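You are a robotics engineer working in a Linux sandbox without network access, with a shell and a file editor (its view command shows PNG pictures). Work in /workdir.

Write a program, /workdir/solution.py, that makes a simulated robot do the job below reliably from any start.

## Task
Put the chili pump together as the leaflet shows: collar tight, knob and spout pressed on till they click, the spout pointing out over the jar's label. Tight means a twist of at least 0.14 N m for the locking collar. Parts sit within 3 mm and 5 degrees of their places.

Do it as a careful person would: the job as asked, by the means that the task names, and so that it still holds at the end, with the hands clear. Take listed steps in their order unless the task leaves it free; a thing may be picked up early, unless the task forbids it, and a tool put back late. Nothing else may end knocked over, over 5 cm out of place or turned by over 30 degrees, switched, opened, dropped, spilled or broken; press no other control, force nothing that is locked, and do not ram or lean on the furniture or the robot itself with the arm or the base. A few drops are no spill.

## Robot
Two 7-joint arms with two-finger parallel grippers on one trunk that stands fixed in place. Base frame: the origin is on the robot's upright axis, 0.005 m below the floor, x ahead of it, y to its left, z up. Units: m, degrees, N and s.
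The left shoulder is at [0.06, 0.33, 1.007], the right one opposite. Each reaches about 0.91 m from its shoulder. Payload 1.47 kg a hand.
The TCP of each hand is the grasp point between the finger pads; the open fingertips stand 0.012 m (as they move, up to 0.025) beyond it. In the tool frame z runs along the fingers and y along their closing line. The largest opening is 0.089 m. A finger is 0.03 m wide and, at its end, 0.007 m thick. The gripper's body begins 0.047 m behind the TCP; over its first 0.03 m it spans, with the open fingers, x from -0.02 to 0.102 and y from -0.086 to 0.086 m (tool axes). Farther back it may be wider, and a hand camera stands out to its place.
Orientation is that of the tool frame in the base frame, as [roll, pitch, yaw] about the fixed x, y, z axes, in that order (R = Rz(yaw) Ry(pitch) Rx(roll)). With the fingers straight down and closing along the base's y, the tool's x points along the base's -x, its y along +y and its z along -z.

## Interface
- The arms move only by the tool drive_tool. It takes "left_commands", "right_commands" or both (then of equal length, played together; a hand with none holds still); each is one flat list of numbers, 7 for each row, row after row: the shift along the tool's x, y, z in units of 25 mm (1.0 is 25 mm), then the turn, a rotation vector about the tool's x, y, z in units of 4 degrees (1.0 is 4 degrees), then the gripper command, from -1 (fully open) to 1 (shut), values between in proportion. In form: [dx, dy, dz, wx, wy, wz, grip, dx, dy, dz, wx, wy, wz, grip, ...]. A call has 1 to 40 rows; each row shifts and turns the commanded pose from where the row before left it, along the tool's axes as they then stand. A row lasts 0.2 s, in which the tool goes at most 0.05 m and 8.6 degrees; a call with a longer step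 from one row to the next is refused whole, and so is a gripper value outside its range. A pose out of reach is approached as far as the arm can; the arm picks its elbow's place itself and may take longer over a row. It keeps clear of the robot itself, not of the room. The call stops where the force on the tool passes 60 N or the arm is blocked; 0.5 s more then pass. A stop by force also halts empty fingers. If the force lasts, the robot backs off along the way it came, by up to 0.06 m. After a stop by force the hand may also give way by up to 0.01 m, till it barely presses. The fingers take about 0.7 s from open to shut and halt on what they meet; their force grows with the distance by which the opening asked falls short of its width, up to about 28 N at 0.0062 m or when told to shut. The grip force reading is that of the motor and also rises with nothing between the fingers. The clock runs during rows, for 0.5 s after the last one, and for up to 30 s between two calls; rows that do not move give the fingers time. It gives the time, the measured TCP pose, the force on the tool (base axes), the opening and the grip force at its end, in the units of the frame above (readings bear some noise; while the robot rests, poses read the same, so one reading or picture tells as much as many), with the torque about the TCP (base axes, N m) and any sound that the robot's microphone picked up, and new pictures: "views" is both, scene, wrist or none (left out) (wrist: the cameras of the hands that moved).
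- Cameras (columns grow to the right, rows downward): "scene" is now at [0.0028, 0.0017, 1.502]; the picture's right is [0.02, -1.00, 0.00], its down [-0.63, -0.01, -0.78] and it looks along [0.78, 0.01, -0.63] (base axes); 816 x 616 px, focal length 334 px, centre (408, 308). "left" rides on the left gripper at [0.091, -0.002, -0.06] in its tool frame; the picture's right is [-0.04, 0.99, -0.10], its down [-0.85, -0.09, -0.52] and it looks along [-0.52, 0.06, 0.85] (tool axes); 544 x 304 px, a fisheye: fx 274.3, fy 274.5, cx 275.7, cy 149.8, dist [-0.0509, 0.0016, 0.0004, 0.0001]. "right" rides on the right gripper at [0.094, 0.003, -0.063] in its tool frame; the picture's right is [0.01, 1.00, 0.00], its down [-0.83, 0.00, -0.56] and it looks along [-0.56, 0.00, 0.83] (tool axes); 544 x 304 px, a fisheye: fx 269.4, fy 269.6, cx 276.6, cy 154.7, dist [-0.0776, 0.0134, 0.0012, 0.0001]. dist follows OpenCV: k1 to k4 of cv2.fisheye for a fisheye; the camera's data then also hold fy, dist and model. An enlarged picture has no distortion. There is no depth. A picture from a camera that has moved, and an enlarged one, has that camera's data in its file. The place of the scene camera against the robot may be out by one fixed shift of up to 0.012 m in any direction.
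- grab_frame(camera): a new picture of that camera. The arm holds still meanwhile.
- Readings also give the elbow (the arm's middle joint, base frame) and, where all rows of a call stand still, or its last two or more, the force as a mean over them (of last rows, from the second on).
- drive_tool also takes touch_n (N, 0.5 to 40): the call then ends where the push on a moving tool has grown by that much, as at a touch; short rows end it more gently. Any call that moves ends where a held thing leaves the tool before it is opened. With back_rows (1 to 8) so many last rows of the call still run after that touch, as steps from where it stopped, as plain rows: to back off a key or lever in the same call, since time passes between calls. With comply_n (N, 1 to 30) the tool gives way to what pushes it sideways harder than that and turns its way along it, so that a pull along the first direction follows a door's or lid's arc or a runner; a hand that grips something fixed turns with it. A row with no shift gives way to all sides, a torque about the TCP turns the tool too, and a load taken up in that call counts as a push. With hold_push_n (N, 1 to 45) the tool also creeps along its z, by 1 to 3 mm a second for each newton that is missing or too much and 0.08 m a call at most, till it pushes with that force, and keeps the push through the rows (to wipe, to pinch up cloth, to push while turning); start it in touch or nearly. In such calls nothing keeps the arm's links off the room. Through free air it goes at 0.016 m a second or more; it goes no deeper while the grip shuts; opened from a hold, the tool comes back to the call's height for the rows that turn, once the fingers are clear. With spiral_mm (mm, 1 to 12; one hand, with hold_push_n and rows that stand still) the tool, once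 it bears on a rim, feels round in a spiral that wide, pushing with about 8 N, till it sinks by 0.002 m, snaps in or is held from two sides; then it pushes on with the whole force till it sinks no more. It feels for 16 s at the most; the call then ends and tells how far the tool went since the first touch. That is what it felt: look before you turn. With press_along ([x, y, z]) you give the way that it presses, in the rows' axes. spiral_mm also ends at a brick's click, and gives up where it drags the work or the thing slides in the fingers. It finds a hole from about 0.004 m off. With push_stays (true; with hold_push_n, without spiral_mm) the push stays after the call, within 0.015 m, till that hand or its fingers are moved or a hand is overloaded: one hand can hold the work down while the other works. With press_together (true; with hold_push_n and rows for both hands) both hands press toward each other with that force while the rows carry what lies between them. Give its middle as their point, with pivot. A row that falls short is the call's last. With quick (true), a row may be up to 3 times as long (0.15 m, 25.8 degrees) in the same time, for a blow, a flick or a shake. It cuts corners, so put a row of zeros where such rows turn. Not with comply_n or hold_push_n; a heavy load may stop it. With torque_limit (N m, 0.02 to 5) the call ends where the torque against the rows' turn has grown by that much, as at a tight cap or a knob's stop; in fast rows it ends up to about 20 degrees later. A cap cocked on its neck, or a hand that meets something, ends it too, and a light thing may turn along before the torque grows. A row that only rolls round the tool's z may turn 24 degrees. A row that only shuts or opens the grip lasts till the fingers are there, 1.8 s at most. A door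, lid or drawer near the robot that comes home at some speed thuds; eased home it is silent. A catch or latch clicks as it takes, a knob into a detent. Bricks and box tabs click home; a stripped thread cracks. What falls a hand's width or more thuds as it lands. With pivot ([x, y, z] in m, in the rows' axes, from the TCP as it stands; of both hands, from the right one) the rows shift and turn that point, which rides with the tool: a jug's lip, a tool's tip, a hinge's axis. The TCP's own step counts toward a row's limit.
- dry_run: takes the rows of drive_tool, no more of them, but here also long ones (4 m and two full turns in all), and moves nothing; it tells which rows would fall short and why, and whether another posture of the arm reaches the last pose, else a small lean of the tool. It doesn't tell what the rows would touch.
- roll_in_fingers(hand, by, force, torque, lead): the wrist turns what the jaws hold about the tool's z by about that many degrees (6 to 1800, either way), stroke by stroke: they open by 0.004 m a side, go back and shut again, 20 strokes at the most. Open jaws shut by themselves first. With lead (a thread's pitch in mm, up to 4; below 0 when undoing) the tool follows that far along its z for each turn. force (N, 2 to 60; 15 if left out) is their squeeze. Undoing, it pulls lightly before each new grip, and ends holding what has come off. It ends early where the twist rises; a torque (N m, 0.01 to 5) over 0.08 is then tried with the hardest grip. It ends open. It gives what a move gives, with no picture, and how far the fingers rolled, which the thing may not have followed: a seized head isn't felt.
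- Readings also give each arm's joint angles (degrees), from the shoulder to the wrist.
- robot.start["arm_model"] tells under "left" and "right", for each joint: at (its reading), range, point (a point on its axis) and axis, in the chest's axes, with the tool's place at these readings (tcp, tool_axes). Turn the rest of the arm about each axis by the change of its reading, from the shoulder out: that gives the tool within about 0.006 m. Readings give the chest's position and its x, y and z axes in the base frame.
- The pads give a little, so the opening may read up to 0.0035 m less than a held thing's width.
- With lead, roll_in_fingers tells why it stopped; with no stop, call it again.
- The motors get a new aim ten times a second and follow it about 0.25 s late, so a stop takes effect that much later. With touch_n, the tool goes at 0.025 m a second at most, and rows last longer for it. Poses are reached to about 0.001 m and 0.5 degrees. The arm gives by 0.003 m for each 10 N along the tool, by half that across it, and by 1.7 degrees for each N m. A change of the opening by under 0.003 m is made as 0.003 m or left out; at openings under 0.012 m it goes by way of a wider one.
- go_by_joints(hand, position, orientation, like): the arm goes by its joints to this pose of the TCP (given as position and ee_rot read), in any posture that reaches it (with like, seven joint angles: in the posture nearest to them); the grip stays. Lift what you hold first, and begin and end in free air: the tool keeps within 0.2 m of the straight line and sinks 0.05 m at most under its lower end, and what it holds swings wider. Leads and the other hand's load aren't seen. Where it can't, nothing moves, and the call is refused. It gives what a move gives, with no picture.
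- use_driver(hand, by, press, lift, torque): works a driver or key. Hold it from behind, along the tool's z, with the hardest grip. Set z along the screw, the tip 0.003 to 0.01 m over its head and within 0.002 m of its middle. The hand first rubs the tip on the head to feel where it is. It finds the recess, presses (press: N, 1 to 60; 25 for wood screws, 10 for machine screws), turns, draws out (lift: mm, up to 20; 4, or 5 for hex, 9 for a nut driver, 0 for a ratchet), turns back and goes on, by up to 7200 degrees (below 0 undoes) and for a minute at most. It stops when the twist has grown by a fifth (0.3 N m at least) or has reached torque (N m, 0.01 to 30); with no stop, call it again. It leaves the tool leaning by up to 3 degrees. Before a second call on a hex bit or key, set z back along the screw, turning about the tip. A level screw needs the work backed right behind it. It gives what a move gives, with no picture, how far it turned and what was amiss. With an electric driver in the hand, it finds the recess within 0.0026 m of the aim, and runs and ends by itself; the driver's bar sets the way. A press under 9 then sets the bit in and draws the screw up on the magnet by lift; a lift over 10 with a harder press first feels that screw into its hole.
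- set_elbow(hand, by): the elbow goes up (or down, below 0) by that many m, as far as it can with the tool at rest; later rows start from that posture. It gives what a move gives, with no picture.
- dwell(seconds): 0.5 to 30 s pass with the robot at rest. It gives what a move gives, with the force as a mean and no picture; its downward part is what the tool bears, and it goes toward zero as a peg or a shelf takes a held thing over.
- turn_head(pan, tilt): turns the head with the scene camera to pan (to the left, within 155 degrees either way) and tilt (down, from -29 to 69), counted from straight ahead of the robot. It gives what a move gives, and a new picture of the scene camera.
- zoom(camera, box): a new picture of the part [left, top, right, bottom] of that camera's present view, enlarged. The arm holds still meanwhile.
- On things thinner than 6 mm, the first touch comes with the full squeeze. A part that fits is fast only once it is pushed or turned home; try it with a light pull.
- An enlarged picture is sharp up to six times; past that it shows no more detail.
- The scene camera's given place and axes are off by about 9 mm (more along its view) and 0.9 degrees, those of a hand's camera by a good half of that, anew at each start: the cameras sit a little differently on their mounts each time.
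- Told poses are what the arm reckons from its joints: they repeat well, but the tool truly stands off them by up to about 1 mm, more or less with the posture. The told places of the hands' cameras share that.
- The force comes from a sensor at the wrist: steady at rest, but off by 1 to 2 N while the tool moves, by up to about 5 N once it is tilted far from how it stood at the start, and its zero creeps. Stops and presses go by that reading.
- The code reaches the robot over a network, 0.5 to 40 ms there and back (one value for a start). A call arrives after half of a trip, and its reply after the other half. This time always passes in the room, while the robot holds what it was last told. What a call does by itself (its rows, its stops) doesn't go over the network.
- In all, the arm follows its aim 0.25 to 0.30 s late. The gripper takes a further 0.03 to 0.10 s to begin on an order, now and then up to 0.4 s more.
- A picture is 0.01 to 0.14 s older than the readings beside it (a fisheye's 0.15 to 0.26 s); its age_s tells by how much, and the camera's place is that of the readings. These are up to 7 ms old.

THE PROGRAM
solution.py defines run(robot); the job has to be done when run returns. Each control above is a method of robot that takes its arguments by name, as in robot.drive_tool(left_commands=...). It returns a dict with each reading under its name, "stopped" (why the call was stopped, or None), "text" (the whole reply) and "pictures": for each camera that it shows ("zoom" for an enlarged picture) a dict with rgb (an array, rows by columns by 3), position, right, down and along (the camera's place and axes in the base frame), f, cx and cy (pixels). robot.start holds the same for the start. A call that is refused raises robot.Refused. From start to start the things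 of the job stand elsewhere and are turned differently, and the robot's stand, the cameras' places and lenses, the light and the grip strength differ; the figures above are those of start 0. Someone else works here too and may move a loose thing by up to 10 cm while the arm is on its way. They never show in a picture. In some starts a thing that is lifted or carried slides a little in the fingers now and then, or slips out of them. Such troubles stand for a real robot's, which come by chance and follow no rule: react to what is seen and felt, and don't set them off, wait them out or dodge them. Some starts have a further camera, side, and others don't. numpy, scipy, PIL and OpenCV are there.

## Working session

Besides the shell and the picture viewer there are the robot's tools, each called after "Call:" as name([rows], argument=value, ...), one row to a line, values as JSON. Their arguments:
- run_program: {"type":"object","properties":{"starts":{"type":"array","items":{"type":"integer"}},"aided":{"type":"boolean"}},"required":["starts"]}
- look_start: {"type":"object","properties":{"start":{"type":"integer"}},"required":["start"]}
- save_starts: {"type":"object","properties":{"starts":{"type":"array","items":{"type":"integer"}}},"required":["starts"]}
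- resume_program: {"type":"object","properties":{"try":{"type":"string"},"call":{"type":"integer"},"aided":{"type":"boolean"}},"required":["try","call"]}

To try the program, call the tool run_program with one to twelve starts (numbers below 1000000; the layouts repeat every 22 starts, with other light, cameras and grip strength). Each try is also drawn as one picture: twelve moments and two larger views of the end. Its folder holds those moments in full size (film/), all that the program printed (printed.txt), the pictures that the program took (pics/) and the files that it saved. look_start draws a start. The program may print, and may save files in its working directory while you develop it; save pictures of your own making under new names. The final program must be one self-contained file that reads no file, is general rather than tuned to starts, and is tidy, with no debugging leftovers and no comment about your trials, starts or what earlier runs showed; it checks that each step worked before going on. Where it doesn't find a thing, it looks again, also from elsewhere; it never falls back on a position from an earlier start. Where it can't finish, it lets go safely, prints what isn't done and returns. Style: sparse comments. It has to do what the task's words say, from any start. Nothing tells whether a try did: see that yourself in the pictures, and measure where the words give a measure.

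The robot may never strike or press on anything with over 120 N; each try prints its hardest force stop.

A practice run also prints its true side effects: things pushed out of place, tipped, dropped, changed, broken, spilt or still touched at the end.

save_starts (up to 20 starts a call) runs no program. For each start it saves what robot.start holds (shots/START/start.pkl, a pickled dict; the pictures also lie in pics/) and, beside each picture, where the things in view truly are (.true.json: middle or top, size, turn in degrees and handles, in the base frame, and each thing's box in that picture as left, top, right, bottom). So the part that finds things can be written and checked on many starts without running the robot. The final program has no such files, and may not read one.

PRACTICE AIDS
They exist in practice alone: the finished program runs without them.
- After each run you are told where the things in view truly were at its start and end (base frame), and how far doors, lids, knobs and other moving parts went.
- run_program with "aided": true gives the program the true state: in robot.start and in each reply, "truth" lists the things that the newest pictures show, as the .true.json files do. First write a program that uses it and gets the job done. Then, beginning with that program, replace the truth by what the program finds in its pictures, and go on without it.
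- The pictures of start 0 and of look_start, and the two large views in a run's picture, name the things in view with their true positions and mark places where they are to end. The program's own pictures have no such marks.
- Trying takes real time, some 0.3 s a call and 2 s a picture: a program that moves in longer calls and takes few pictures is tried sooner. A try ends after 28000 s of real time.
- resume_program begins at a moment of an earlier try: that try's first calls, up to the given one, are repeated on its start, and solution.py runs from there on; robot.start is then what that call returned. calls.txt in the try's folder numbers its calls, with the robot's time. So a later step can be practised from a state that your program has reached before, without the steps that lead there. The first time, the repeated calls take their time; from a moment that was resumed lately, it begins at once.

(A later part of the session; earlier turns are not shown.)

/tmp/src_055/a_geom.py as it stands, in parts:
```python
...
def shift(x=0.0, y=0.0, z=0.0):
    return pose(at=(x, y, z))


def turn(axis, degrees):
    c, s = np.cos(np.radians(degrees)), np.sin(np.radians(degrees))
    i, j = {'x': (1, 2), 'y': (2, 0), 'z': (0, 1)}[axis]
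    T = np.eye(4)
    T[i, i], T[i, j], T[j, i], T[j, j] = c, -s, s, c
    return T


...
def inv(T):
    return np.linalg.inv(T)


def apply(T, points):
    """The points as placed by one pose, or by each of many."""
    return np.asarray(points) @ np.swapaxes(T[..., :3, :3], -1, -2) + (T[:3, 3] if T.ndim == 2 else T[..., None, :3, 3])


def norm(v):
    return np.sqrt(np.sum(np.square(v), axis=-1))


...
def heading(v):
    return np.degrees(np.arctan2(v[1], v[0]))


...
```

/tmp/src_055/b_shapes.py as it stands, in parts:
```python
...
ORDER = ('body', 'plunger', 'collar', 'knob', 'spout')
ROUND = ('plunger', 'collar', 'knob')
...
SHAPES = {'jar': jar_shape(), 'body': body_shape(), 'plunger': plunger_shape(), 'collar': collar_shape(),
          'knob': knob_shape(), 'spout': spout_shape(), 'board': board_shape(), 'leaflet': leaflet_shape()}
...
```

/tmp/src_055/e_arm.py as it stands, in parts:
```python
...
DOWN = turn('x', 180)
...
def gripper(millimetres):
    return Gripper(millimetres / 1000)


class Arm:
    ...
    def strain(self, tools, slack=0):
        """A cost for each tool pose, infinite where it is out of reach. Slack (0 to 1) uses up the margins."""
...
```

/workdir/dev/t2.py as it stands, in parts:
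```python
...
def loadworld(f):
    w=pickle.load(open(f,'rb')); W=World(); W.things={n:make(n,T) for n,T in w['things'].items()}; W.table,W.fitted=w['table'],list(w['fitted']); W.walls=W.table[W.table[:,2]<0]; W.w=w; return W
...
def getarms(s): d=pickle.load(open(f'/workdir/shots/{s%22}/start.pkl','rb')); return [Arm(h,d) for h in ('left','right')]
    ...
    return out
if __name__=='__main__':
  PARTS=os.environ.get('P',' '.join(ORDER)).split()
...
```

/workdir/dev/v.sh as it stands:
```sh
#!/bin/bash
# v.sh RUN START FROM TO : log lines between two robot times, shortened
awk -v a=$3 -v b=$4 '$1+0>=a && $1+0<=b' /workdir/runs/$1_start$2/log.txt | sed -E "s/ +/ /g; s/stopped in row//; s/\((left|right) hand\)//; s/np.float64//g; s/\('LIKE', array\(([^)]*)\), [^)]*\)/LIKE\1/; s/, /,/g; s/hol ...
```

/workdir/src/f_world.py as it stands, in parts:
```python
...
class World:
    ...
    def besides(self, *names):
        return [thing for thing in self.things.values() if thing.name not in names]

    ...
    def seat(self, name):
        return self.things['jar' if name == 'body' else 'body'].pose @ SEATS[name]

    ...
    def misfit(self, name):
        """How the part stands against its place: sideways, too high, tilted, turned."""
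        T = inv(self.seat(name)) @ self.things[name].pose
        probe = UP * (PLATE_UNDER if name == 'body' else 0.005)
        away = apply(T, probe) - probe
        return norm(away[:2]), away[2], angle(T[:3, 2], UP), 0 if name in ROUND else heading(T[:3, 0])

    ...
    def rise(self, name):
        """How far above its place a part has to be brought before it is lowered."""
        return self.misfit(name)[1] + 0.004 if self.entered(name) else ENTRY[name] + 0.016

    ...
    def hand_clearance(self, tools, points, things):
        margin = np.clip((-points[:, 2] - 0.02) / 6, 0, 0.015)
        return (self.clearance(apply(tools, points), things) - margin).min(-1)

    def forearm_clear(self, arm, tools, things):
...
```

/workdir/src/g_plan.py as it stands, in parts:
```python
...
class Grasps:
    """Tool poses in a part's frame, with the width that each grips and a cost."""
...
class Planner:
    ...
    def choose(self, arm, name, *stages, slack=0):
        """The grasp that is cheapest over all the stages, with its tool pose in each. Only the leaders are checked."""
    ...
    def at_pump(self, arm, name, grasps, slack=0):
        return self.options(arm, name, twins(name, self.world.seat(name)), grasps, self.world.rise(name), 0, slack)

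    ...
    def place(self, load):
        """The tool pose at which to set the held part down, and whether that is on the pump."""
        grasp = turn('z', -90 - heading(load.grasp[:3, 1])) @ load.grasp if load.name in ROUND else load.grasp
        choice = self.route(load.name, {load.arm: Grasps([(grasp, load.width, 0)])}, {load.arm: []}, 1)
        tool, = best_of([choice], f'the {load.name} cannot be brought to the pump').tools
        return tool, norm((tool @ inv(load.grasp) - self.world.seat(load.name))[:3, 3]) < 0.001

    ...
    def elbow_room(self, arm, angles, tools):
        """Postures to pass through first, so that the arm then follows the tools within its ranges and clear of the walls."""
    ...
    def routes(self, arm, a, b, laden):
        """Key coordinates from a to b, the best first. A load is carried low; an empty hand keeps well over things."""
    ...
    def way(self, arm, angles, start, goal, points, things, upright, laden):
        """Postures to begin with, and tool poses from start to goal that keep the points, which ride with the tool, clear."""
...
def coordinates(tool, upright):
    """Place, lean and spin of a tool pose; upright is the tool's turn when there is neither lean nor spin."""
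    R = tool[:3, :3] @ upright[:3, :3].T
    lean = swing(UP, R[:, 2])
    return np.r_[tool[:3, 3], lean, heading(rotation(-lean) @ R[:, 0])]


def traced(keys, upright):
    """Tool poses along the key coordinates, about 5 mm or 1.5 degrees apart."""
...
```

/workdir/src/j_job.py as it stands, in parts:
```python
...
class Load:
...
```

```bash
cd /workdir; awk '/advance spout/{f=1} f' runs/057_start173/log.txt | cut -c1-220 | sed -n 1,75p
```

```text
 580.0  advance spout
 580.0   check -> body 0.81 [0.7258 0.1447 0.7626] lean 0.0@12 x@25.0 tint 1.00  d060 0.1s
 580.0   check -> spout 0.74 [ 0.6816 -0.2421  0.7602] lean 99.7@11 x@30.4 tint 1.00  d061 0.1s
 580.0   pick w061
 580.0   pick -> ('right', np.float64(12.07), '[ 0.6901 -0.2393  0.779 ] lean 149.6@5 x@-166.8', '[ 0.6416 -0.3244  0.7971] lean 119.0@-90 x@-90.0') 14.2s
 595.9   . r 2  [0.3404, -0.3297, 1.1466] [-177.4, 29.7, -128.4] F [-0.3, 0.2, -0.9] M [-0.01, -0.07, 0.02] w 0.0341
 595.9   travel right [ 0.6599 -0.2421  0.8307] lean 149.6@5 x@-166.8
 595.9    travel left [0.3401 0.33   1.1469] lean 150.0@-45 x@123.6
 603.5     . l 35  [0.3403, 0.3291, 1.1463] [174.4, 29.6, 123.8] F [0.3, 0.1, 0.2] M [0.01, 0.04, -0.03] w 0.0
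 605.1    . l 2  [0.3403, 0.3291, 1.1463] [174.4, 29.6, 123.8] F [0.3, 0.1, 0.2] M [0.0, 0.05, -0.03] w 0.0889
 606.2    . r 0 ('LIKE', array([-21., -51.,  -2., 135.,  26.,  85., 108.]), [-21.1, -50.4, -1.3, 134.5, 26.7, 84.7, 107.2]) [0.3407, -0.3298, 1.1467] [-177.5, 29.8, -128.4] F [-0.4, 0.3, -1.0] M [-0.02, -0.09, 0.0] w 0.0
 607.2    . r 0 ('LIKE', array([ -6., -52.,  -9., 135.,  19.,  81., 116.]), [-8.2, -51.5, -7.9, 135.2, 19.8, 81.0, 114.6]) [0.3403, -0.3301, 1.1471] [-177.4, 29.9, -128.4] F [-0.2, 0.1, -1.1] M [0.01, -0.07, 0.03] w 0.03
 608.3    . r 0 ('LIKE', array([  7., -54., -16., 136.,  10.,  78., 125.]), [8.6, -54.6, -16.3, 136.0, 9.5, 77.6, 125.3]) [0.3403, -0.33, 1.1467] [-177.4, 29.9, -128.4] F [0.0, 0.0, -1.0] M [0.01, -0.06, 0.03] w 0.0341
 609.4    . r 0 ('LIKE', array([ 20., -58., -22., 136.,   1.,  77., 134.]), [22.8, -58.8, -22.6, 136.2, -0.8, 76.7, 135.6]) [0.3404, -0.3306, 1.1465] [-177.2, 29.6, -128.3] F [-0.4, 0.1, -1.0] M [0.0, -0.1, 0.0] w 0.0341
 616.7    . r 34  [0.6598, -0.242, 0.8306] [-176.2, 30.2, -166.8] F [-0.4, 0.2, -0.9] M [-0.03, -0.1, 0.01] w 0.0341
 616.7   check -> board 0.64 [ 0.6025 -0.1329  0.7462] lean 0.0@-48 x@-108.9 tint 1.00  d062 0.1s
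 616.7   check -> spout 0.73 [ 0.6801 -0.2419  0.7611] lean 100.0@12 x@17.5 tint 1.00  d063 0.1s
 618.1   . r 3  [0.6719, -0.2433, 0.8098] [-178.7, 29.9, -167.4] F [-0.3, 0.3, -0.8] M [-0.05, -0.08, 0.01] w 0.0341
 621.2   . r 13 {'touch_n': 5} [0.6887, -0.2391, 0.7799] [-178.8, 29.9, -167.4] F [-0.5, 0.0, -1.0] M [0.0, -0.12, 0.03] w 0.0341
 622.4   . r 2  [0.6886, -0.2391, 0.7799] [-178.7, 29.9, -167.4] F [-0.4, 0.0, -1.0] M [0.0, -0.09, 0.04] w 0.0221
 624.1   . r 6  [0.6882, -0.2391, 0.8153] [-178.8, 29.9, -167.4] F [-0.3, 0.3, -1.5] M [-0.05, -0.09, 0.01] w 0.0221
 624.1   look_at_load -> 0.75 [ 0.6798 -0.2413  0.7963] lean 98.7@12 x@21.0  d064 0.1s
 624.1   place w064
 624.1   place -> ('[ 0.6425 -0.3235  0.7998] lean 117.6@-90 x@-90.4', np.False_) 6.8s
 624.1   set_down 
 624.1    travel right [ 0.6425 -0.3235  0.8348] lean 117.6@-90 x@-90.4
 624.1     NOWAY w064
 624.1     TROUBLE in travel there is no clear way
 624.1  let_go 
 624.1   set_down 
 624.1    travel right [ 0.6096 -0.2962  0.8141] lean 150.4@-139 x@39.8
 644.7     . r 40  [0.5196, -0.2822, 0.8529] [179.0, -7.6, -61.4] F [0.4, 0.0, -1.7] M [-0.03, 0.04, -0.01] w 0.0221
 653.3     . r 40  [0.6106, -0.2967, 0.8138] [179.5, 29.2, 39.6] F [0.0, -0.1, -1.3] M [-0.01, 0.02, -0.03] w 0.0221
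 653.3    look_at_load -> 0.62 [ 0.6188 -0.29    0.7957] lean 99.2@-140 x@-141.8  d065 0.1s
 656.7    . r 18 {'touch_n': 4} [0.6104, -0.2965, 0.7792] [179.8, 29.6, 40.3] F [0.0, 0.0, -0.4] M [-0.02, -0.01, -0.01] w 0.0221 stopped in row 14 (right hand): TOUCH
 657.8    . r 7 {'touch_n': 4} [0.61, -0.2964, 0.7792] [179.8, 29.6, 40.3] F [0.0, -0.1, -0.8] M [-0.02, 0.02, -0.02] w 0.0221 stopped in row 3 (right hand): TOUCH
 658.8   . r 12 {'touch_n': 4} [0.6101, -0.2963, 0.7792] [179.8, 29.6, 40.3] F [0.0, 0.0, -0.9] M [-0.04, 0.02, -0.02] w 0.0221 stopped in row 3 (right hand): TOUCH
 659.9   . r 12 {'touch_n': 4} [0.6101, -0.2961, 0.7792] [179.8, 29.6, 40.3] F [0.0, 0.1, -0.9] M [-0.04, 0.02, -0.01] w 0.0221 stopped in row 3 (right hand): TOUCH
 661.0   . r 2  [0.6101, -0.2962, 0.7792] [179.8, 29.6, 39.8] F [0.0, 0.0, -0.8] M [-0.03, 0.04, -0.02] w 0.0341
 663.0   . r 7  [0.6319, -0.277, 0.8311] [179.9, 29.6, 39.8] F [0.3, 0.3, -0.9] M [-0.07, 0.08, -0.03] w 0.0341
 663.0  advance spout
 663.0   check -> body 0.81 [0.7266 0.1461 0.7618] lean 0.0@-21 x@24.7 tint 1.00  d066 0.1s
 663.0   check -> spout 0.76 [ 0.6179 -0.2894  0.762 ] lean 99.0@-140 x@-123.0 tint 1.00  d067 0.1s
 663.0   pick w067
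 663.0   pick -> ('right', np.float64(11.09), '[ 0.6119 -0.2957  0.7809] lean 148.9@-144 x@42.4', '[ 0.6424 -0.3235  0.8003] lean 119.0@-90 x@-90.0') 10.2s
 674.3   . r 2  [0.6319, -0.2769, 0.8315] [179.8, 29.6, 39.8] F [-0.3, 0.0, -1.0] M [-0.05, 0.0, -0.01] w 0.0341
 674.3   travel right [ 0.6368 -0.2773  0.8323] lean 148.9@-144 x@42.4
 675.7    . r 4  [0.6374, -0.2773, 0.8316] [-177.1, 31.0, 42.6] F [-0.2, 0.0, -0.8] M [-0.03, 0.0, -0.01] w 0.0341
 675.7   check -> board 0.63 [ 0.6037 -0.1327  0.7459] lean 0.0@-47 x@-108.9 tint 1.00  d068 0.1s
 675.7   check -> spout 0.80 [ 0.6181 -0.2895  0.7616] lean 98.6@-140 x@-119.4 tint 1.00  d069 0.1s
 677.3   . r 4  [0.6265, -0.2858, 0.8107] [-176.3, 31.1, 43.0] F [-0.2, -0.1, -0.9] M [-0.03, 0.0, -0.02] w 0.0341
 680.4   . r 13 {'touch_n': 5} [0.6128, -0.2954, 0.7808] [-176.7, 31.4, 42.2] F [-0.2, 0.0, -0.9] M [-0.04, 0.01, -0.01] w 0.0341
 681.8   . r 2  [0.6129, -0.2954, 0.7808] [-176.7, 31.4, 42.2] F [-0.2, 0.0, -0.7] M [-0.03, -0.02, 0.0] w 0.0221
 683.5   . r 6  [0.6133, -0.2953, 0.8148] [-176.4, 31.7, 42.4] F [-0.1, 0.0, -1.0] M [-0.01, -0.01, -0.03] w 0.0221
 683.5   look_at_load -> 0.51 [ 0.6182 -0.29    0.7948] lean 98.9@-140 x@-129.5  d070 0.1s
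 683.5   place w070
 683.5   place -> ('[ 0.6433 -0.3221  0.8013] lean 119.7@-89 x@-88.4', np.False_) 7.2s
 683.5   set_down 
 683.5    travel right [ 0.6433 -0.3221  0.8363] lean 119.7@-89 x@-88.4
 692.0     . r 0 ('LIKE', array([  4.,  52.,  10.,  65., -20.,  93., -25.]), [3.8, 51.9, 9.8, 65.4, -20.0, 93.2, -25.3]) [0.6134, -0.2949, 0.8147] [-176.5, 31.7, 42.4] F [-0.4, 0.2, -1.6] M [-0.07, -0.01, 0.01] w 0.0221
 693.8     . r 0 ('LIKE', array([ -4.,  54.,  24.,  65., -30.,  96., -20.]), [-3.2, 53.5, 22.0, 64.9, -28.2, 95.6, -21.0]) [0.613, -0.2952, 0.8152] [-176.5, 31.7, 42.4] F [-0.2, 0.1, -1.5] M [-0.04, 0.01, -0.01] w 0.0221
 703.1     . r 40  [0.6437, -0.3223, 0.8364] [179.7, -60.3, -88.0] F [-0.5, 0.1, -1.5] M [-0.08, -0.04, 0.02] w 0.0221
 704.1     . r 2  [0.6437, -0.3223, 0.8364] [179.7, -60.3, -88.0] F [-0.4, 0.1, -1.5] M [-0.08, -0.04, 0.01] w 0.0221
 704.1    look_at_load -> 0.80 [ 0.6442 -0.3415  0.845 ] lean 167.0@-89 x@89.1  d071 0.1s
 707.8    . r 18 {'touch_n': 4} [0.6439, -0.3217, 0.7989] [179.8, -60.5, -88.7] F [-0.2, 0.1, -0.6] M [-0.13, 0.0, -0.03] w 0.0221 stopped in row 15 (right hand): TOUCH
 708.8    . r 6 {'touch_n': 4} [0.6436, -0.3217, 0.7991] [179.9, -60.3, -88.8] F [-0.1, -0.2, -0.5] M [-0.1, -0.03, 0.0] w 0.0221 stopped in row 3 (right hand): TOUCH
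 710.0   . r 2  [0.6434, -0.3216, 0.7991] [179.9, -60.3, -88.3] F [-0.2, -0.4, -1.0] M [-0.05, -0.03, -0.01] w 0.0341
 712.0   . r 7  [0.6416, -0.2697, 0.829] [179.9, -60.3, -88.3] F [0.1, -0.3, -1.1] M [-0.07, -0.01, -0.05] w 0.0341
 712.0  advance -> ('spout', False, array([  0.4667,  -0.081 , 167.0124,  63.7298])) 18.1s
 712.0  advance spout
 712.0   check -> body 0.83 [0.7261 0.1463 0.7622] lean 0.0@-24 x@24.6 tint 1.00  d072 0.1s
 712.0   check -> spout 0.36 [ 0.6426 -0.344   0.8033] lean 155.0@-88 x@75.9 tint 1.00  d073 0.1s
 712.0   travel right [ 0.3399 -0.33    1.1469] lean 150.0@46 x@-128.1
 713.2    . r 0 ('LIKE', array([ 22.,  51.,   4.,  77., -56.,  90., 135.]), [24.8, 51.0, 0.8, 77.4, -53.2, 88.3, 134.4]) [0.6414, -0.2696, 0.8294] [179.9, -60.3, -88.3] F [-0.3, -0.4, -1.2] M [-0.08, -0.03, 0.0] w 0.0341
 714.2    . r 0 ('LIKE', array([ 14.,  53.,  18.,  76., -64.,  96., 138.]), [14.7, 52.6, 16.3, 76.4, -63.1, 94.8, 137.6]) [0.6421, -0.2703, 0.8288] [180.0, -60.3, -88.4] F [-0.3, -0.3, -1.0] M [-0.07, -0.02, 0.01] w 0.03
```

```bash
cd /workdir; awk '/advance spout/{f=1} f' runs/045_start129/log.txt | grep -E "pick ->|place ->|TROUBLE|left the tool|heard|check -> spout 0.[6-9]" | cut -c1-220 | sed -n 1,30p; echo; grep -h -B0 "left the tool" runs/0{45,46,53,54,56,57}_*/log.txt -H | grep -v TROUBLE | sed -e 's#runs/##; s#/log.txt##' | cut -c1-200
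```

```text
 681.0   check -> spout 0.74 [ 0.6761 -0.2412  0.7593] lean 100.5@8 x@17.4  d080 0.1s
 681.0   pick -> ('right', np.float64(12.25), '[ 0.6864 -0.2392  0.7758] lean 150.5@5 x@-170.9', '[ 0.6943 -0.3115  0.7909] lean 110.0@90 x@90.0') 15.6s
 721.0   check -> spout 0.78 [ 0.6749 -0.239   0.7615] lean 100.4@9 x@13.8  d082 0.1s
 728.5   place -> ('[ 0.7083 -0.2644  0.7927] lean 108.5@90 x@88.6', np.False_) 9.1s
 786.3    check -> spout 0.75 [ 0.7156 -0.2929  0.7599] lean 100.4@93 x@-92.3  d089 0.1s
 786.3   pick -> ('right', np.float64(4.57), '[ 0.7146 -0.2656  0.776 ] lean 139.6@-88 x@-86.5', '[0.7236 0.0994 0.9036] lean 120.0@23 x@-156.8') 0.1s
 800.6   check -> spout 0.77 [ 0.7161 -0.2923  0.7602] lean 99.1@94 x@-83.5  d090 0.9s
 809.0   place -> ('[0.7239 0.1008 0.9046] lean 119.9@19 x@-161.2', np.True_) 0.0s
 822.5    . r 40  [0.721, -0.0222, 0.9523] [142.0, 8.1, 100.3] F [0.0, 0.4, -0.4] M [-0.05, -0.02, -0.05] w 0.0 heard: thud stopped in row 11 (right hand): the held thing left the tool
 822.5    TROUBLE in travel the spout is not in the fingers
 839.4    check -> spout 0.73 [ 0.9577 -0.0237  0.7579] lean 98.9@137 x@-53.7  d096 0.1s
 839.4      TROUBLE in pick no hand can take the spout
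 839.4   check -> spout 0.74 [ 0.9582 -0.0235  0.7576] lean 98.9@137 x@-53.5  d098 0.1s
 839.4      TROUBLE in pick no hand can take the spout
 839.4   check -> spout 0.74 [ 0.9579 -0.0236  0.7578] lean 98.9@137 x@-53.2  d100 0.1s
 839.4      TROUBLE in pick no hand can take the spout
 839.4   check -> spout 0.74 [ 0.9582 -0.0235  0.7575] lean 98.8@137 x@-54.3  d102 0.1s
 839.4      TROUBLE in pick no hand can take the spout
 839.4   check -> spout 0.76 [ 0.9581 -0.0235  0.7577] lean 99.0@137 x@-53.9  d104 0.1s
 839.4      TROUBLE in pick no hand can take the spout
 839.4   check -> spout 0.72 [ 0.958  -0.0236  0.7576] lean 98.7@137 x@-53.5  d106 0.1s
 839.4      TROUBLE in pick no hand can take the spout
 839.4   check -> spout 0.76 [ 0.9581 -0.0235  0.7576] lean 98.9@137 x@-54.0  d108 0.1s
 839.4      TROUBLE in pick no hand can take the spout
 839.4   check -> spout 0.75 [ 0.9582 -0.0235  0.7575] lean 98.8@137 x@-54.2  d110 0.1s
 839.4      TROUBLE in pick no hand can take the spout
 839.4   check -> spout 0.75 [ 0.9582 -0.0235  0.7576] lean 98.8@137 x@-54.1  d112 0.1s
 839.4      TROUBLE in pick no hand can take the spout
 839.4   check -> spout 0.75 [ 0.9583 -0.0235  0.7575] lean 98.8@137 x@-54.2  d114 0.1s
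 839.4      TROUBLE in pick no hand can take the spout

045_start129: 607.5    . l 36  [0.6051, -0.1066, 0.8964] [179.6, -9.1, -60.4] F [-0.9, 0.0, 0.2] M [0.02, -0.13, 0.02] w 0.0 stopped in row 12 (left hand): the held thing left the tool
--
045_start129: 822.5    . r 40  [0.721, -0.0222, 0.9523] [142.0, 8.1, 100.3] F [0.0, 0.4, -0.4] M [-0.05, -0.02, -0.05] w 0.0 heard: thud stopped in row 11 (right hand): the held thing left the tool
--
045_start131: 179.5    . l 32  [0.629, 0.0288, 0.9847] [-179.8, -10.1, 46.7] F [0.5, 0.1, 0.1] M [0.0, 0.06, 0.0] w 0.0 stopped in row 7 (left hand): the held thing left the tool
--
045_start131: 556.6   . r 6  [0.6907, -0.1331, 0.8187] [-177.3, -29.7, 58.8] F [-0.1, 0.0, 0.0] M [0.01, -0.02, -0.01] w 0.0 stopped in row 6 (right hand): the held thing left the tool
--
045_start133: 589.9   . l 6  [0.6164, -0.0018, 0.8049] [-178.4, -28.4, 29.6] F [-0.1, -0.2, 0.8] M [0.0, 0.05, 0.0] w 0.0 stopped in row 5 (left hand): the held thing left the tool
--
045_start139: 489.9    . l 31  [0.6303, -0.043, 0.9526] [179.5, -19.0, -29.9] F [0.6, 0.7, 0.3] M [-0.1, 0.09, -0.04] w 0.0 stopped in row 16 (left hand): the held thing left the tool
--
045_start139: 697.5    . r 40  [0.6603, -0.307, 0.8813] [-163.8, -30.8, -103.9] F [-0.2, 0.1, -1.5] M [-0.14, -0.05, 0.01] w 0.0 stopped in row 14 (right hand): the held thing left the tool
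--
045_start139: 819.7   . l 6  [0.5646, -0.0688, 0.8192] [178.2, 31.0, -136.7] F [0.5, 0.9, 0.3] M [-0.14, 0.08, -0.03] w 0.0 stopped in row 6 (left hand): the held thing left the tool
--
045_start139: 893.8     . l 40  [0.5204, -0.0726, 0.8533] [-164.3, 29.7, -132.4] F [0.2, 0.4, 0.1] M [-0.05, 0.03, -0.04] w 0.0 stopped in row 8 (left hand): the held thing left the tool
--
045_start139:1037.3    . l 40  [0.6366, 0.2936, 0.9358] [-179.9, -0.1, 8.2] F [0.3, 1.0, 0.2] M [-0.14, 0.04, 0.0] w 0.0 heard: thud, thud stopped in row 30 (left hand): the held thing left the tool
--
045_start139:1164.7    . l 40  [0.6583, 0.388, 0.8232] [178.4, 28.9, -80.6] F [0.2, 0.3, 0.2] M [-0.05, 0.01, 0.01] w 0.0 stopped in row 5 (left hand): the held thing left the tool
--
046_start141: 919.8     . r 40  [0.6598, -0.144, 0.8367] [180.0, -0.7, 57.8] F [-0.6, -1.8, 0.6] M [0.26, -0.11, 0.01] w 0.0 stopped in row 32 (right hand): the held thing left the tool
--
046_start141: 969.8   . r 6  [0.6462, -0.1477, 0.8085] [-179.0, -1.3, 28.5] F [0.1, -1.5, 0.6] M [0.2, -0.01, 0.01] w 0.0 stopped in row 6 (right hand): the held thing left the tool
--
046_start141:1081.6   . l 6  [0.6527, -0.0668, 0.8102] [178.5, -29.2, -89.2] F [1.1, -0.2, 1.5] M [0.14, 0.12, -0.08] w 0.0 stopped in row 6 (left hand): the held thing left the tool
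--
046_start146: 808.7   . l 6  [0.6237, -0.2409, 0.8058] [-179.0, -29.1, -29.7] F [0.1, 0.1, 0.0] M [0.06, -0.08, -0.05] w 0.0 stopped in row 5 (left hand): the held thing left the tool
--
046_start147: 185.8    . r 0 ('LIKE', array([  6.,  26.,  12.,  94., -11.,  40.,  13.]), [-4.2, 28.1, 24.4, 93.6, -20.2, 41.9, 18.9]) [0.7015, -0.1507, 0.9367] [179.9, -20.0, 9.7] F [0.6, 0.3, 1.8] M 
--
046_start147: 279.6    . r 32  [0.6698, -0.062, 1.0259] [179.9, -9.8, 24.7] F [0.2, 0.3, 0.1] M [-0.04, 0.03, 0.01] w 0.0 heard: thud stopped in row 20 (right hand): the held thing left the tool
--
046_start147: 819.6    . r 37  [0.63, -0.1909, 0.9348] [180.0, -9.8, 49.0] F [-0.2, -0.2, 0.1] M [0.03, 0.01, 0.01] w 0.0 heard: thud stopped in row 17 (right hand): the held thing left the tool
--
046_start151: 187.9    . l 40  [0.6244, -0.0932, 0.9439] [-179.9, -10.7, -2.4] F [-0.2, 0.1, 0.2] M [0.02, -0.03, 0.0] w 0.0 stopped in row 1 (left hand): the held thing left the tool
--
046_start151: 304.4    . l 26  [0.6725, 0.2926, 1.0578] [180.0, -9.8, 47.2] F [0.0, 0.1, -0.1] M [-0.01, -0.02, -0.01] w 0.0 heard: thud stopped in row 14 (left hand): the held thing left the tool
--
053_start1008: 356.9    . r 31  [0.6151, 0.0804, 1.0332] [179.7, -19.8, 45.9] F [0.8, -0.2, -0.4] M [0.05, 0.11, 0.04] w 0.0 heard: thud stopped in row 21 (right hand): the held thing left the tool
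--
053_start1099: 565.0    . l 40  [0.6443, -0.2177, 0.9072] [174.1, -39.5, -53.6] F [-0.8, 0.7, 0.5] M [-0.05, -0.09, 0.04] w 0.0 stopped in row 17 (left hand): the held thing left the tool
--
053_start1104: 241.5    . r 30  [0.7086, 0.0267, 1.0188] [179.9, -26.1, 11.0] F [0.7, -0.3, 0.1] M [0.0, 0.06, 0.0] w 0.0 heard: thud stopped in row 18 (right hand): the held thing left the tool
--
054_start153: 199.8   . l 6  [0.6658, -0.0663, 0.8835] [179.9, -9.8, -29.8] F [0.0, 0.3, 0.0] M [-0.04, -0.01, -0.01] w 0.0 stopped in row 6 (left hand): the held thing left the tool
--
054_start157: 711.4    . l 40  [0.5862, -0.1605, 0.8454] [-178.2, -29.0, -0.8] F [-0.4, 0.7, 0.9] M [-0.05, 0.01, -0.03] w 0.0 stopped in row 7 (left hand): the held thing left the tool
--
054_start159: 229.9    . l 33  [0.6715, 0.0848, 0.9907] [-179.9, -19.5, -20.2] F [0.5, 0.0, -0.2] M [0.0, 0.05, -0.02] w 0.0 heard: thud stopped in row 16 (left hand): the held thing left the tool
--
054_start159: 288.4     . l 0 ('LIKE', array([ 27.,  61.,  -9.,  61.,  15.,  28., -10.]), [25.0, 61.2, -6.5, 61.6, 12.0, 27.8, -8.6]) [0.8066, 0.0412, 0.8078] [179.9, -30.0, -22.8] F [0.3, -0.5, -0.1]
--
054_start159: 531.3    . r 40  [0.6735, 0.0229, 0.8962] [-158.5, -24.9, 43.6] F [0.1, 1.9, 0.2] M [-0.25, 0.02, -0.01] w 0.0 heard: thud stopped in row 22 (right hand): the held thing left the tool
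--
054_start159: 585.5   . l 6  [0.6736, 0.0545, 0.8132] [-179.8, 7.6, -123.3] F [-0.2, 0.4, -0.4] M [-0.05, -0.03, -0.02] w 0.0 stopped in row 6 (left hand): the held thing left the tool
--
054_start159:1076.2     . r 29  [0.6695, -0.2663, 0.8376] [179.4, -63.0, -87.1] F [-0.1, 0.3, -0.9] M [-0.12, -0.03, 0.02] w 0.0 stopped in row 28 (right hand): the held thing left the tool
--
054_start161: 612.2   . r 6  [0.677, -0.3987, 0.8066] [-177.3, -51.3, -77.8] F [-0.1, -1.2, -0.5] M [0.08, -0.02, 0.05] w 0.0 stopped in row 6 (right hand): the held thing left the tool
--
056_start168: 565.7   . r 6  [0.6987, -0.1801, 0.822] [-178.6, 11.3, -63.7] F [0.2, -0.1, 0.2] M [0.01, 0.03, 0.01] w 0.0 stopped in row 6 (right hand): the held thing left the tool
--
057_start168: 540.7     . r 17  [0.6725, -0.0789, 0.8572] [-179.4, 10.7, -82.8] F [0.4, 0.1, -0.4] M [-0.01, 0.07, 0.01] w 0.0 stopped in row 10 (right hand): the held thing left the tool
--
057_start173: 761.2    . r 40  [0.6484, -0.2831, 1.02] [157.1, -41.9, 108.0] F [-0.5, 0.6, -1.1] M [-0.01, -0.1, -0.01] w 0.0 heard: thud, thud stopped in row 22 (right hand): the held thing left the 
--
057_start180: 237.1    . r 30  [0.7087, 0.033, 1.0187] [-179.2, -26.3, 11.7] F [-1.2, -0.7, -0.3] M [0.09, -0.17, 0.04] w 0.0 heard: thud, thud stopped in row 18 (right hand): the held thing left the 
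--
057_start180: 275.2   . r 6  [0.5243, 0.062, 0.8051] [179.9, -19.1, -15.3] F [-1.3, 0.1, 0.1] M [-0.01, -0.18, 0.01] w 0.0 stopped in row 6 (right hand): the held thing left the tool
--
057_start195: 285.3   . l 6  [0.6364, -0.164, 0.8894] [179.8, -19.8, -44.9] F [-0.7, -1.0, -0.9] M [0.13, -0.12, 0.08] w 0.0 stopped in row 6 (left hand): the held thing left the tool
--
057_start195: 684.0   . r 24 {'touch_n': 4} [0.6873, -0.24, 0.801] [-179.2, 29.6, -168.9] F [0.9, 0.7, 0.1] M [-0.1, 0.13, -0.05] w 0.0 stopped in row 5 (right hand): the held thing left the tool
--
057_start195: 748.8   . r 6  [0.6675, -0.2508, 0.8176] [175.4, 31.4, -174.9] F [1.1, 0.5, 0.1] M [-0.09, 0.14, -0.05] w 0.0 stopped in row 6 (right hand): the held thing left the tool
--
057_start195: 868.6    . r 40  [0.6372, -0.2958, 0.9095] [171.3, -47.6, 107.1] F [-0.7, 0.6, -0.4] M [0.01, -0.1, -0.06] w 0.0 stopped in row 13 (right hand): the held thing left the tool
```

```bash
cd /workdir; dev/v.sh 057 173 720 790 230 | head -40; sed -n '/def routes/,/return \[keys/p' src/g_plan.py | head -3
```

```text
 723.8 . r 40 [0.3512,-0.3285,1.143] [-175.2,27.0,-126.2] F [0.0,0.3,-0.9] M [-0.04,-0.06,0.01] w 0.0341
 725.3 . r 5 [0.3401,-0.3303,1.1466] [-177.1,30.0,-128.1] F [-0.3,0.0,-0.9] M [0.02,-0.08,0.03] w 0.0341
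 726.7 . r 2 [0.34,-0.3302,1.1465] [-177.1,29.9,-128.1] F [-0.5,0.3,-1.0] M [-0.01,-0.11,0.0] w 0.0884
 726.7 check -> spout 0.12 [ 0.643 -0.3401 0.8106] lean 158.3@-63 x@83.8 tint 1.00 d074 0.1s
 726.7 check -> spout 0.10 [ 0.643 -0.3416 0.8119] lean 163.7@-59 x@86.4 tint 1.00 d075 0.1s
 726.7 best_guess -> spout odd0 [ 0.61 -0.35 0.75] h=None 0.64 2.0s
 726.7 check -> spout 0.84 [ 0.6436 -0.3092 0.7616] lean 99.7@-95 x@74.1 tint 1.00 d076 0.1s
 726.7 seek -> 0.84 old 0.0 2.2s
 726.7 pick w076
 726.7 pick -> (right,(4.28),[ 0.6404 -0.3366 0.7781] lean 130.2@83 x@86.4,[0.7217 0.1057 0.9036] lean 130.0@25 x@-155.4) 0.1s
 730.6 . r 2 [0.34,-0.3302,1.1465] [-177.1,29.9,-128.1] F [-0.4,0.3,-1.0] M [-0.01,-0.1,0.01] w 0.0341
 730.6 travel right [ 0.6346 -0.382 0.8169] lean 130.2@83 x@86.4
 731.8 . r 0 LIKE[-28.,-51.,2.,134.,30.,87.,103.] [0.3398,-0.3299,1.1466] [-177.1,29.9,-128.1] F [-0.3,0.1,-0.9] M [0.0,-0.1,0.02] w 0.0341
 740.4 . r 40 [0.5645,-0.3702,1.0704] [-146.7,-30.6,25.0] F [-0.6,0.2,-0.7] M [-0.02,-0.1,-0.01] w 0.0341
 747.4 . r 32 [0.6348,-0.382,0.8176] [177.4,-49.6,86.3] F [-0.4,0.4,-1.1] M [0.01,-0.07,0.01] w 0.0341
 747.4 check -> spout 0.79 [ 0.642 -0.3093 0.7613] lean 99.4@-96 x@74.0 tint 1.00 d077 0.1s
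 748.8 . r 4 [0.6345,-0.363,0.8002] [177.5,-49.7,85.1] F [-0.6,0.3,-1.0] M [0.0,-0.09,-0.02] w 0.0341
 752.0 . r 13 {touch_n: 5} [0.6384,-0.3369,0.7774] [177.4,-49.2,85.3] F [-0.3,0.4,-1.0] M [-0.01,-0.07,0.01] w 0.0341
 753.1 . r 2 [0.6385,-0.3369,0.7775] [177.4,-49.2,85.2] F [-0.5,0.2,-1.0] M [0.05,-0.1,-0.01] w 0.0221
 754.9 . r 6 [0.6383,-0.337,0.8135] [177.4,-49.2,85.3] F [-0.5,0.4,-1.5] M [0.0,-0.09,-0.02] w 0.0221
 754.9 look_at_load -> 0.63 [ 0.6425 -0.3093 0.7965] lean 98.0@-97 x@70.9 d078 0.1s
 754.9 place w078
 754.9 place -> ([0.7219 0.1058 0.9046] lean 131.2@24 x@-154.6,np.True_) 0.0s
 754.9 travel right [0.7219 0.1058 1.0246] lean 131.2@24 x@-154.6
 756.2 . r 0 LIKE[ -16.,39.,-1.,96.,54.,68.,-133.] [0.638,-0.3371,0.8135] [177.3,-49.1,85.4] F [-0.3,0.1,-1.5] M [0.03,-0.07,0.02] w 0.0221
 761.2 . r 40 [0.6484,-0.2831,1.02] [157.1,-41.9,108.0] F [-0.5,0.6,-1.1] M [-0.01,-0.1,-0.01] w 0.0 heard: thud,thud  22 : the held thing left the tool
 761.2 TROUBLE in travel the spout is not in the fingers
 761.2 let_go 
 761.2 advance spout
 761.2 check -> body 0.83 [0.7268 0.1462 0.7616] lean 0.0@-29 x@24.7 tint 1.00 d079 0.1s
 761.2 check -> spout 0.17 [ 0.6592 -0.2582 1.0062] lean 104.1@-91 x@55.4 tint 1.00 d080 0.1s
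 761.2 travel right [ 0.3399 -0.33 1.1469] lean 150.0@46 x@-128.1
 770.1 . r 40 [0.4228,-0.3178,1.1194] [-151.4,18.2,-62.6] F [-0.9,0.3,-1.5] M [0.02,-0.18,-0.02] w 0.0
 774.9 . r 21 [0.3404,-0.3302,1.1472] [-177.1,29.7,-128.1] F [-0.4,0.4,-1.2] M [-0.03,-0.12,0.01] w 0.0
 776.4 . r 2 [0.3404,-0.3302,1.1472] [-177.1,29.7,-128.1] F [-0.3,0.4,-1.0] M [-0.05,-0.09,0.01] w 0.0889
 776.4 check -> spout 0.12 [ 0.6591 -0.2635 1.0034] lean 97.2@-85 x@29.3 tint 1.00 d081 0.1s
 776.4 check -> spout 0.12 [ 0.6576 -0.2626 1.0046] lean 98.5@-83 x@33.9 tint 1.00 d082 0.1s
 776.4 best_guess -> spout odd0 [ 0.63 -0.29 0.75] h=None 0.46 6.8s
 776.4 check -> spout 0.68 [ 0.995 -0.455 0.7613] lean 98.7@4 x@167.6 tint 1.00 d083 0.7s
 776.4 seek -> 0.68 old 0.006 7.6s
    def routes(self, arm, a, b, laden):
        """Key coordinates from a to b, the best first. A load is carried low; an empty hand keeps well over things."""
        low, span = min(a[2], b[2]), norm((b - a)[:2])
```

```bash
cd /workdir/dev; cat > t9.py <<'EOF'
# why low laden routes are rejected
from t2 import *
f=sys.argv[1]; s=int(f.split('start')[1].split('/')[0]); W=loadworld(f); arms=getarms(s); P=Planner(W,arms); w=W.w
an,name,grasp,width=w['load']; k=('left','right').index(an); arm=arms[k]; L=Load(arm,name,grasp,width)
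tool,on=P.place(L); start=w['tools'][k]; angles=w['angles'][k]
goal=shift(z=float(sys.argv[2]))@tool
things=W.besides(name); points=np.vstack([gripper(round(width*1000)).points,apply(inv(grasp),SHAPES[name].points)])
ends=W.hand_clearance(np.array([start,goal]),points,things)-.003
up=grasp if name=='body' else DOWN
print('ends',ends,coordinates(start,up).round(2),coordinates(goal,up).round(2))
care=1
for i,keys in enumerate(P.routes(arm,coordinates(start,up),coordinates(goal,up),True)):
    tools=traced(keys,up); a=np.isfinite(arm.strain(tools,1)); b=W.forearm_clear(arm,tools,things)
    some=tools[::3]; wanted=np.min([e+.15*care*norm(some[:,:3,3]-T[:3,3]) for e,T in zip(ends,(start,goal))],0)
    c=W.hand_clearance(some,points,things)-np.minimum(wanted,.022*care); ok=a.all() and b.all() and (c>0).all()
    e=ok and P.elbow_room(arm,angles,tools) is not None
    if i<25 or ok: print(i,keys[:,2].round(2),keys[1:3,0].round(2),keys[-1,6].round(),'reach',(~a).sum(),'fore',(~b).sum(),'clear',c.min().round(3),some[c.argmin(),:3,3].round(2),'elbow',e)
    if e: break
EOF
python t9.py ../runs/057_start173/w078_place.pkl 0.12
```

```text
ends [0.032 0.028] [ 0.64 -0.34  0.81  0.85 -0.12  0.   84.11] [   0.72    0.11    1.02    0.35   -0.78    0.   -155.13]
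0 [0.81 0.85 0.85 1.02 1.02] [0.64 0.69] 205.0 reach 23 fore 0 clear -0.002 [ 0.67 -0.15  0.85] elbow False
1 [0.81 0.81 0.81 1.02 1.02] [0.64 0.69] 205.0 reach 20 fore 0 clear -0.027 [ 0.66 -0.22  0.81] elbow False
2 [0.81 0.81 0.95 1.02 1.02] [0.64 0.69] 205.0 reach 58 fore 0 clear 0.013 [ 0.64 -0.34  0.81] elbow False
3 [0.81 0.89 0.89 1.02 1.02] [0.64 0.69] 205.0 reach 27 fore 0 clear 0.012 [0.72 0.1  1.02] elbow False
4 [0.81 0.85 0.85 1.06 1.02] [0.64 0.69] 205.0 reach 25 fore 0 clear -0.002 [ 0.67 -0.15  0.85] elbow False
5 [0.81 0.85 0.85 1.06 1.02] [0.64 0.69] 205.0 reach 25 fore 0 clear -0.006 [ 0.67 -0.14  0.85] elbow False
6 [0.81 0.85 0.97 1.02 1.02] [0.64 0.69] 205.0 reach 52 fore 0 clear 0.013 [ 0.64 -0.34  0.81] elbow False
7 [0.81 0.89 0.89 1.06 1.02] [0.64 0.69] 205.0 reach 29 fore 0 clear 0.013 [ 0.64 -0.34  0.81] elbow False
8 [0.81 0.89 0.98 1.02 1.02] [0.64 0.69] 205.0 reach 46 fore 0 clear 0.009 [0.72 0.11 1.02] elbow False
9 [0.81 0.94 0.94 1.02 1.02] [0.64 0.69] 205.0 reach 44 fore 0 clear 0.011 [0.72 0.1  1.02] elbow False
10 [0.81 0.85 0.99 1.06 1.02] [0.64 0.69] 205.0 reach 47 fore 0 clear 0.013 [ 0.64 -0.34  0.81] elbow False
11 [0.81 0.85 0.99 1.06 1.02] [0.64 0.69] 205.0 reach 45 fore 0 clear 0.009 [0.72 0.11 1.02] elbow False
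12 [0.81 0.94 1.   1.02 1.02] [0.64 0.69] 205.0 reach 38 fore 0 clear 0.012 [0.72 0.1  1.02] elbow False
13 [0.81 0.94 0.94 1.06 1.02] [0.64 0.69] 205.0 reach 45 fore 0 clear 0.013 [ 0.64 -0.34  0.81] elbow False
14 [0.81 0.85 0.85 1.02 1.02] [0.64 0.69] 205.0 reach 60 fore 0 clear 0.009 [0.72 0.11 1.02] elbow False
15 [0.81 0.89 1.   1.06 1.02] [0.64 0.69] 205.0 reach 38 fore 0 clear 0.012 [0.72 0.11 1.03] elbow False
16 [0.81 0.9  0.9  1.11 1.02] [0.64 0.69] 205.0 reach 35 fore 0 clear 0.013 [ 0.64 -0.34  0.81] elbow False
17 [0.81 0.9  0.9  1.11 1.02] [0.64 0.69] 205.0 reach 35 fore 0 clear 0.013 [ 0.64 -0.34  0.81] elbow False
18 [0.81 0.9  0.9  1.11 1.02] [0.64 0.69] 205.0 reach 35 fore 0 clear 0.013 [ 0.64 -0.34  0.81] elbow False
19 [0.81 0.81 0.81 1.02 1.02] [0.64 0.69] 205.0 reach 62 fore 0 clear -0.015 [ 0.67 -0.16  0.81] elbow False
20 [0.81 0.81 0.95 1.02 1.02] [0.64 0.69] 205.0 reach 56 fore 0 clear 0.004 [ 0.64 -0.34  0.81] elbow False
21 [0.81 0.89 0.89 1.02 1.02] [0.64 0.69] 205.0 reach 57 fore 0 clear 0.009 [0.72 0.11 1.02] elbow False
22 [0.81 0.85 0.85 1.06 1.02] [0.64 0.69] 205.0 reach 64 fore 0 clear 0.01 [0.72 0.11 1.03] elbow False
23 [0.81 0.94 1.02 1.06 1.02] [0.64 0.69] 205.0 reach 28 fore 0 clear 0.013 [ 0.64 -0.34  0.81] elbow False
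24 [0.81 0.85 0.85 1.06 1.02] [0.64 0.69] 205.0 reach 65 fore 0 clear 0.01 [0.72 0.11 1.03] elbow False
36 [0.81 1.01 1.04 1.06 1.02] [0.64 0.69] 205.0 reach 0 fore 0 clear 0.013 [ 0.64 -0.34  0.81] elbow True
```

```bash
cd /workdir/dev; cat > t10.py <<'EOF'
# how high loads are carried on logged carries
from t2 import *
def one(f):
    s=int(f.split('start')[1].split('/')[0]); W=loadworld(f); arms=getarms(s); P=Planner(W,arms); w=W.w
    an,name,grasp,width=w['load']; k=('left','right').index(an); arm=arms[k]; L=Load(arm,name,grasp,width)
    if W.misfit(name)[0]<.03: return
    g=turn('z', -90 - heading(grasp[:3, 1])) @ grasp if name in ROUND else grasp
    c=P.choose(arm,name,P.at_pump(arm,name,Grasps([(g,width,0)]),1),slack=1)
    if c.cost>8: return
    tool=c.tools[0]; grasp=inv(W.seat(name))@tool; start=w['tools'][k]
    goal=shift(z=float(os.environ.get('H',.12)) if name=='spout' else W.rise(name))@tool
    if name=='spout': goal=shift(*-float(os.environ.get('B',0))*W.seat(name)[:3,1])@goal
    points=np.vstack([gripper(round(width*1000)).points,apply(inv(grasp),SHAPES[name].points)]); t0=time.time()
    try: _,tools=P.way(arm,w['angles'][k],start,goal,points,W.besides(name),grasp if name=='body' else DOWN,True)
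    except NoWay: return name,s,np.nan,np.nan,time.time()-t0
    h=apply(tools@inv(grasp),SHAPES[name].points)[...,2].min(1)-W.level
    return name,s,h.mean(),h.sum()*.067,time.time()-t0
if __name__=='__main__':
    import multiprocessing as mp
    F=[f for r in ('053','054','057') for f in sorted(glob.glob(f'../runs/{r}_*/w*_place.pkl'))]
    with mp.Pool(2) as p: R=[r for r in p.map(one,F) if r]
    for n in ORDER:
        r=np.array([x[1:] for x in R if x[0]==n]); print(n,len(r),'noway',np.isnan(r[:,1]).sum(),'mean h',np.nanmean(r[:,1]).round(3),'m*s',np.nanmean(r[:,2]).round(2),'t',r[:,3].max().round(1),' '.join(f'{a%22:.0f}:{b*100:.0f}' for a,b in r[:,:2]))
EOF
python t10.py
```

```text
body 30 noway 0 mean h 0.147 m*s 1.04 t 1.3 15:14 18:14 0:16 5:14 13:16 12:16 19:15 21:15 4:16 17:13 10:15 18:9 20:15 21:16 0:16 1:15 2:16 3:13 4:16 5:16 6:16 7:14 8:15 9:14 14:15 19:12 4:16 9:15 14:15 19:13
plunger 35 noway 0 mean h 0.15 m*s 0.95 t 0.4 15:15 18:15 18:14 0:15 5:15 13:15 12:15 19:15 21:15 4:15 4:19 17:15 10:15 20:15 21:15 0:15 1:15 2:15 3:15 4:15 5:15 5:14 5:15 6:15 7:12 8:15 9:13 14:15 19:15 4:15 4:16 4:17 9:15 14:15 19:15
collar 29 noway 0 mean h 0.176 m*s 1.05 t 0.1 15:18 18:18 0:18 5:17 13:18 12:18 19:18 21:18 4:17 17:18 10:18 20:17 21:18 0:18 1:18 2:18 3:18 4:18 5:17 6:18 7:17 8:17 9:18 14:18 19:18 4:17 9:18 14:18 19:18
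knob 29 noway 0 mean h 0.17 m*s 1.16 t 0.1 15:18 18:18 0:17 5:18 13:17 12:17 19:18 21:16 4:16 17:18 10:18 20:16 21:18 0:17 1:18 2:17 3:18 4:16 5:17 6:17 7:18 8:17 9:17 14:18 19:16 4:16 9:17 14:16 19:18
spout 32 noway 0 mean h 0.202 m*s 2.23 t 0.5 15:21 18:21 0:23 5:10 13:23 12:17 19:24 21:22 21:26 4:23 17:21 10:11 20:11 21:22 0:23 1:26 2:18 3:23 3:22 4:23 5:13 6:22 7:17 8:21 9:21 14:23 19:22 4:23 9:21 14:23 19:21 19:12
```

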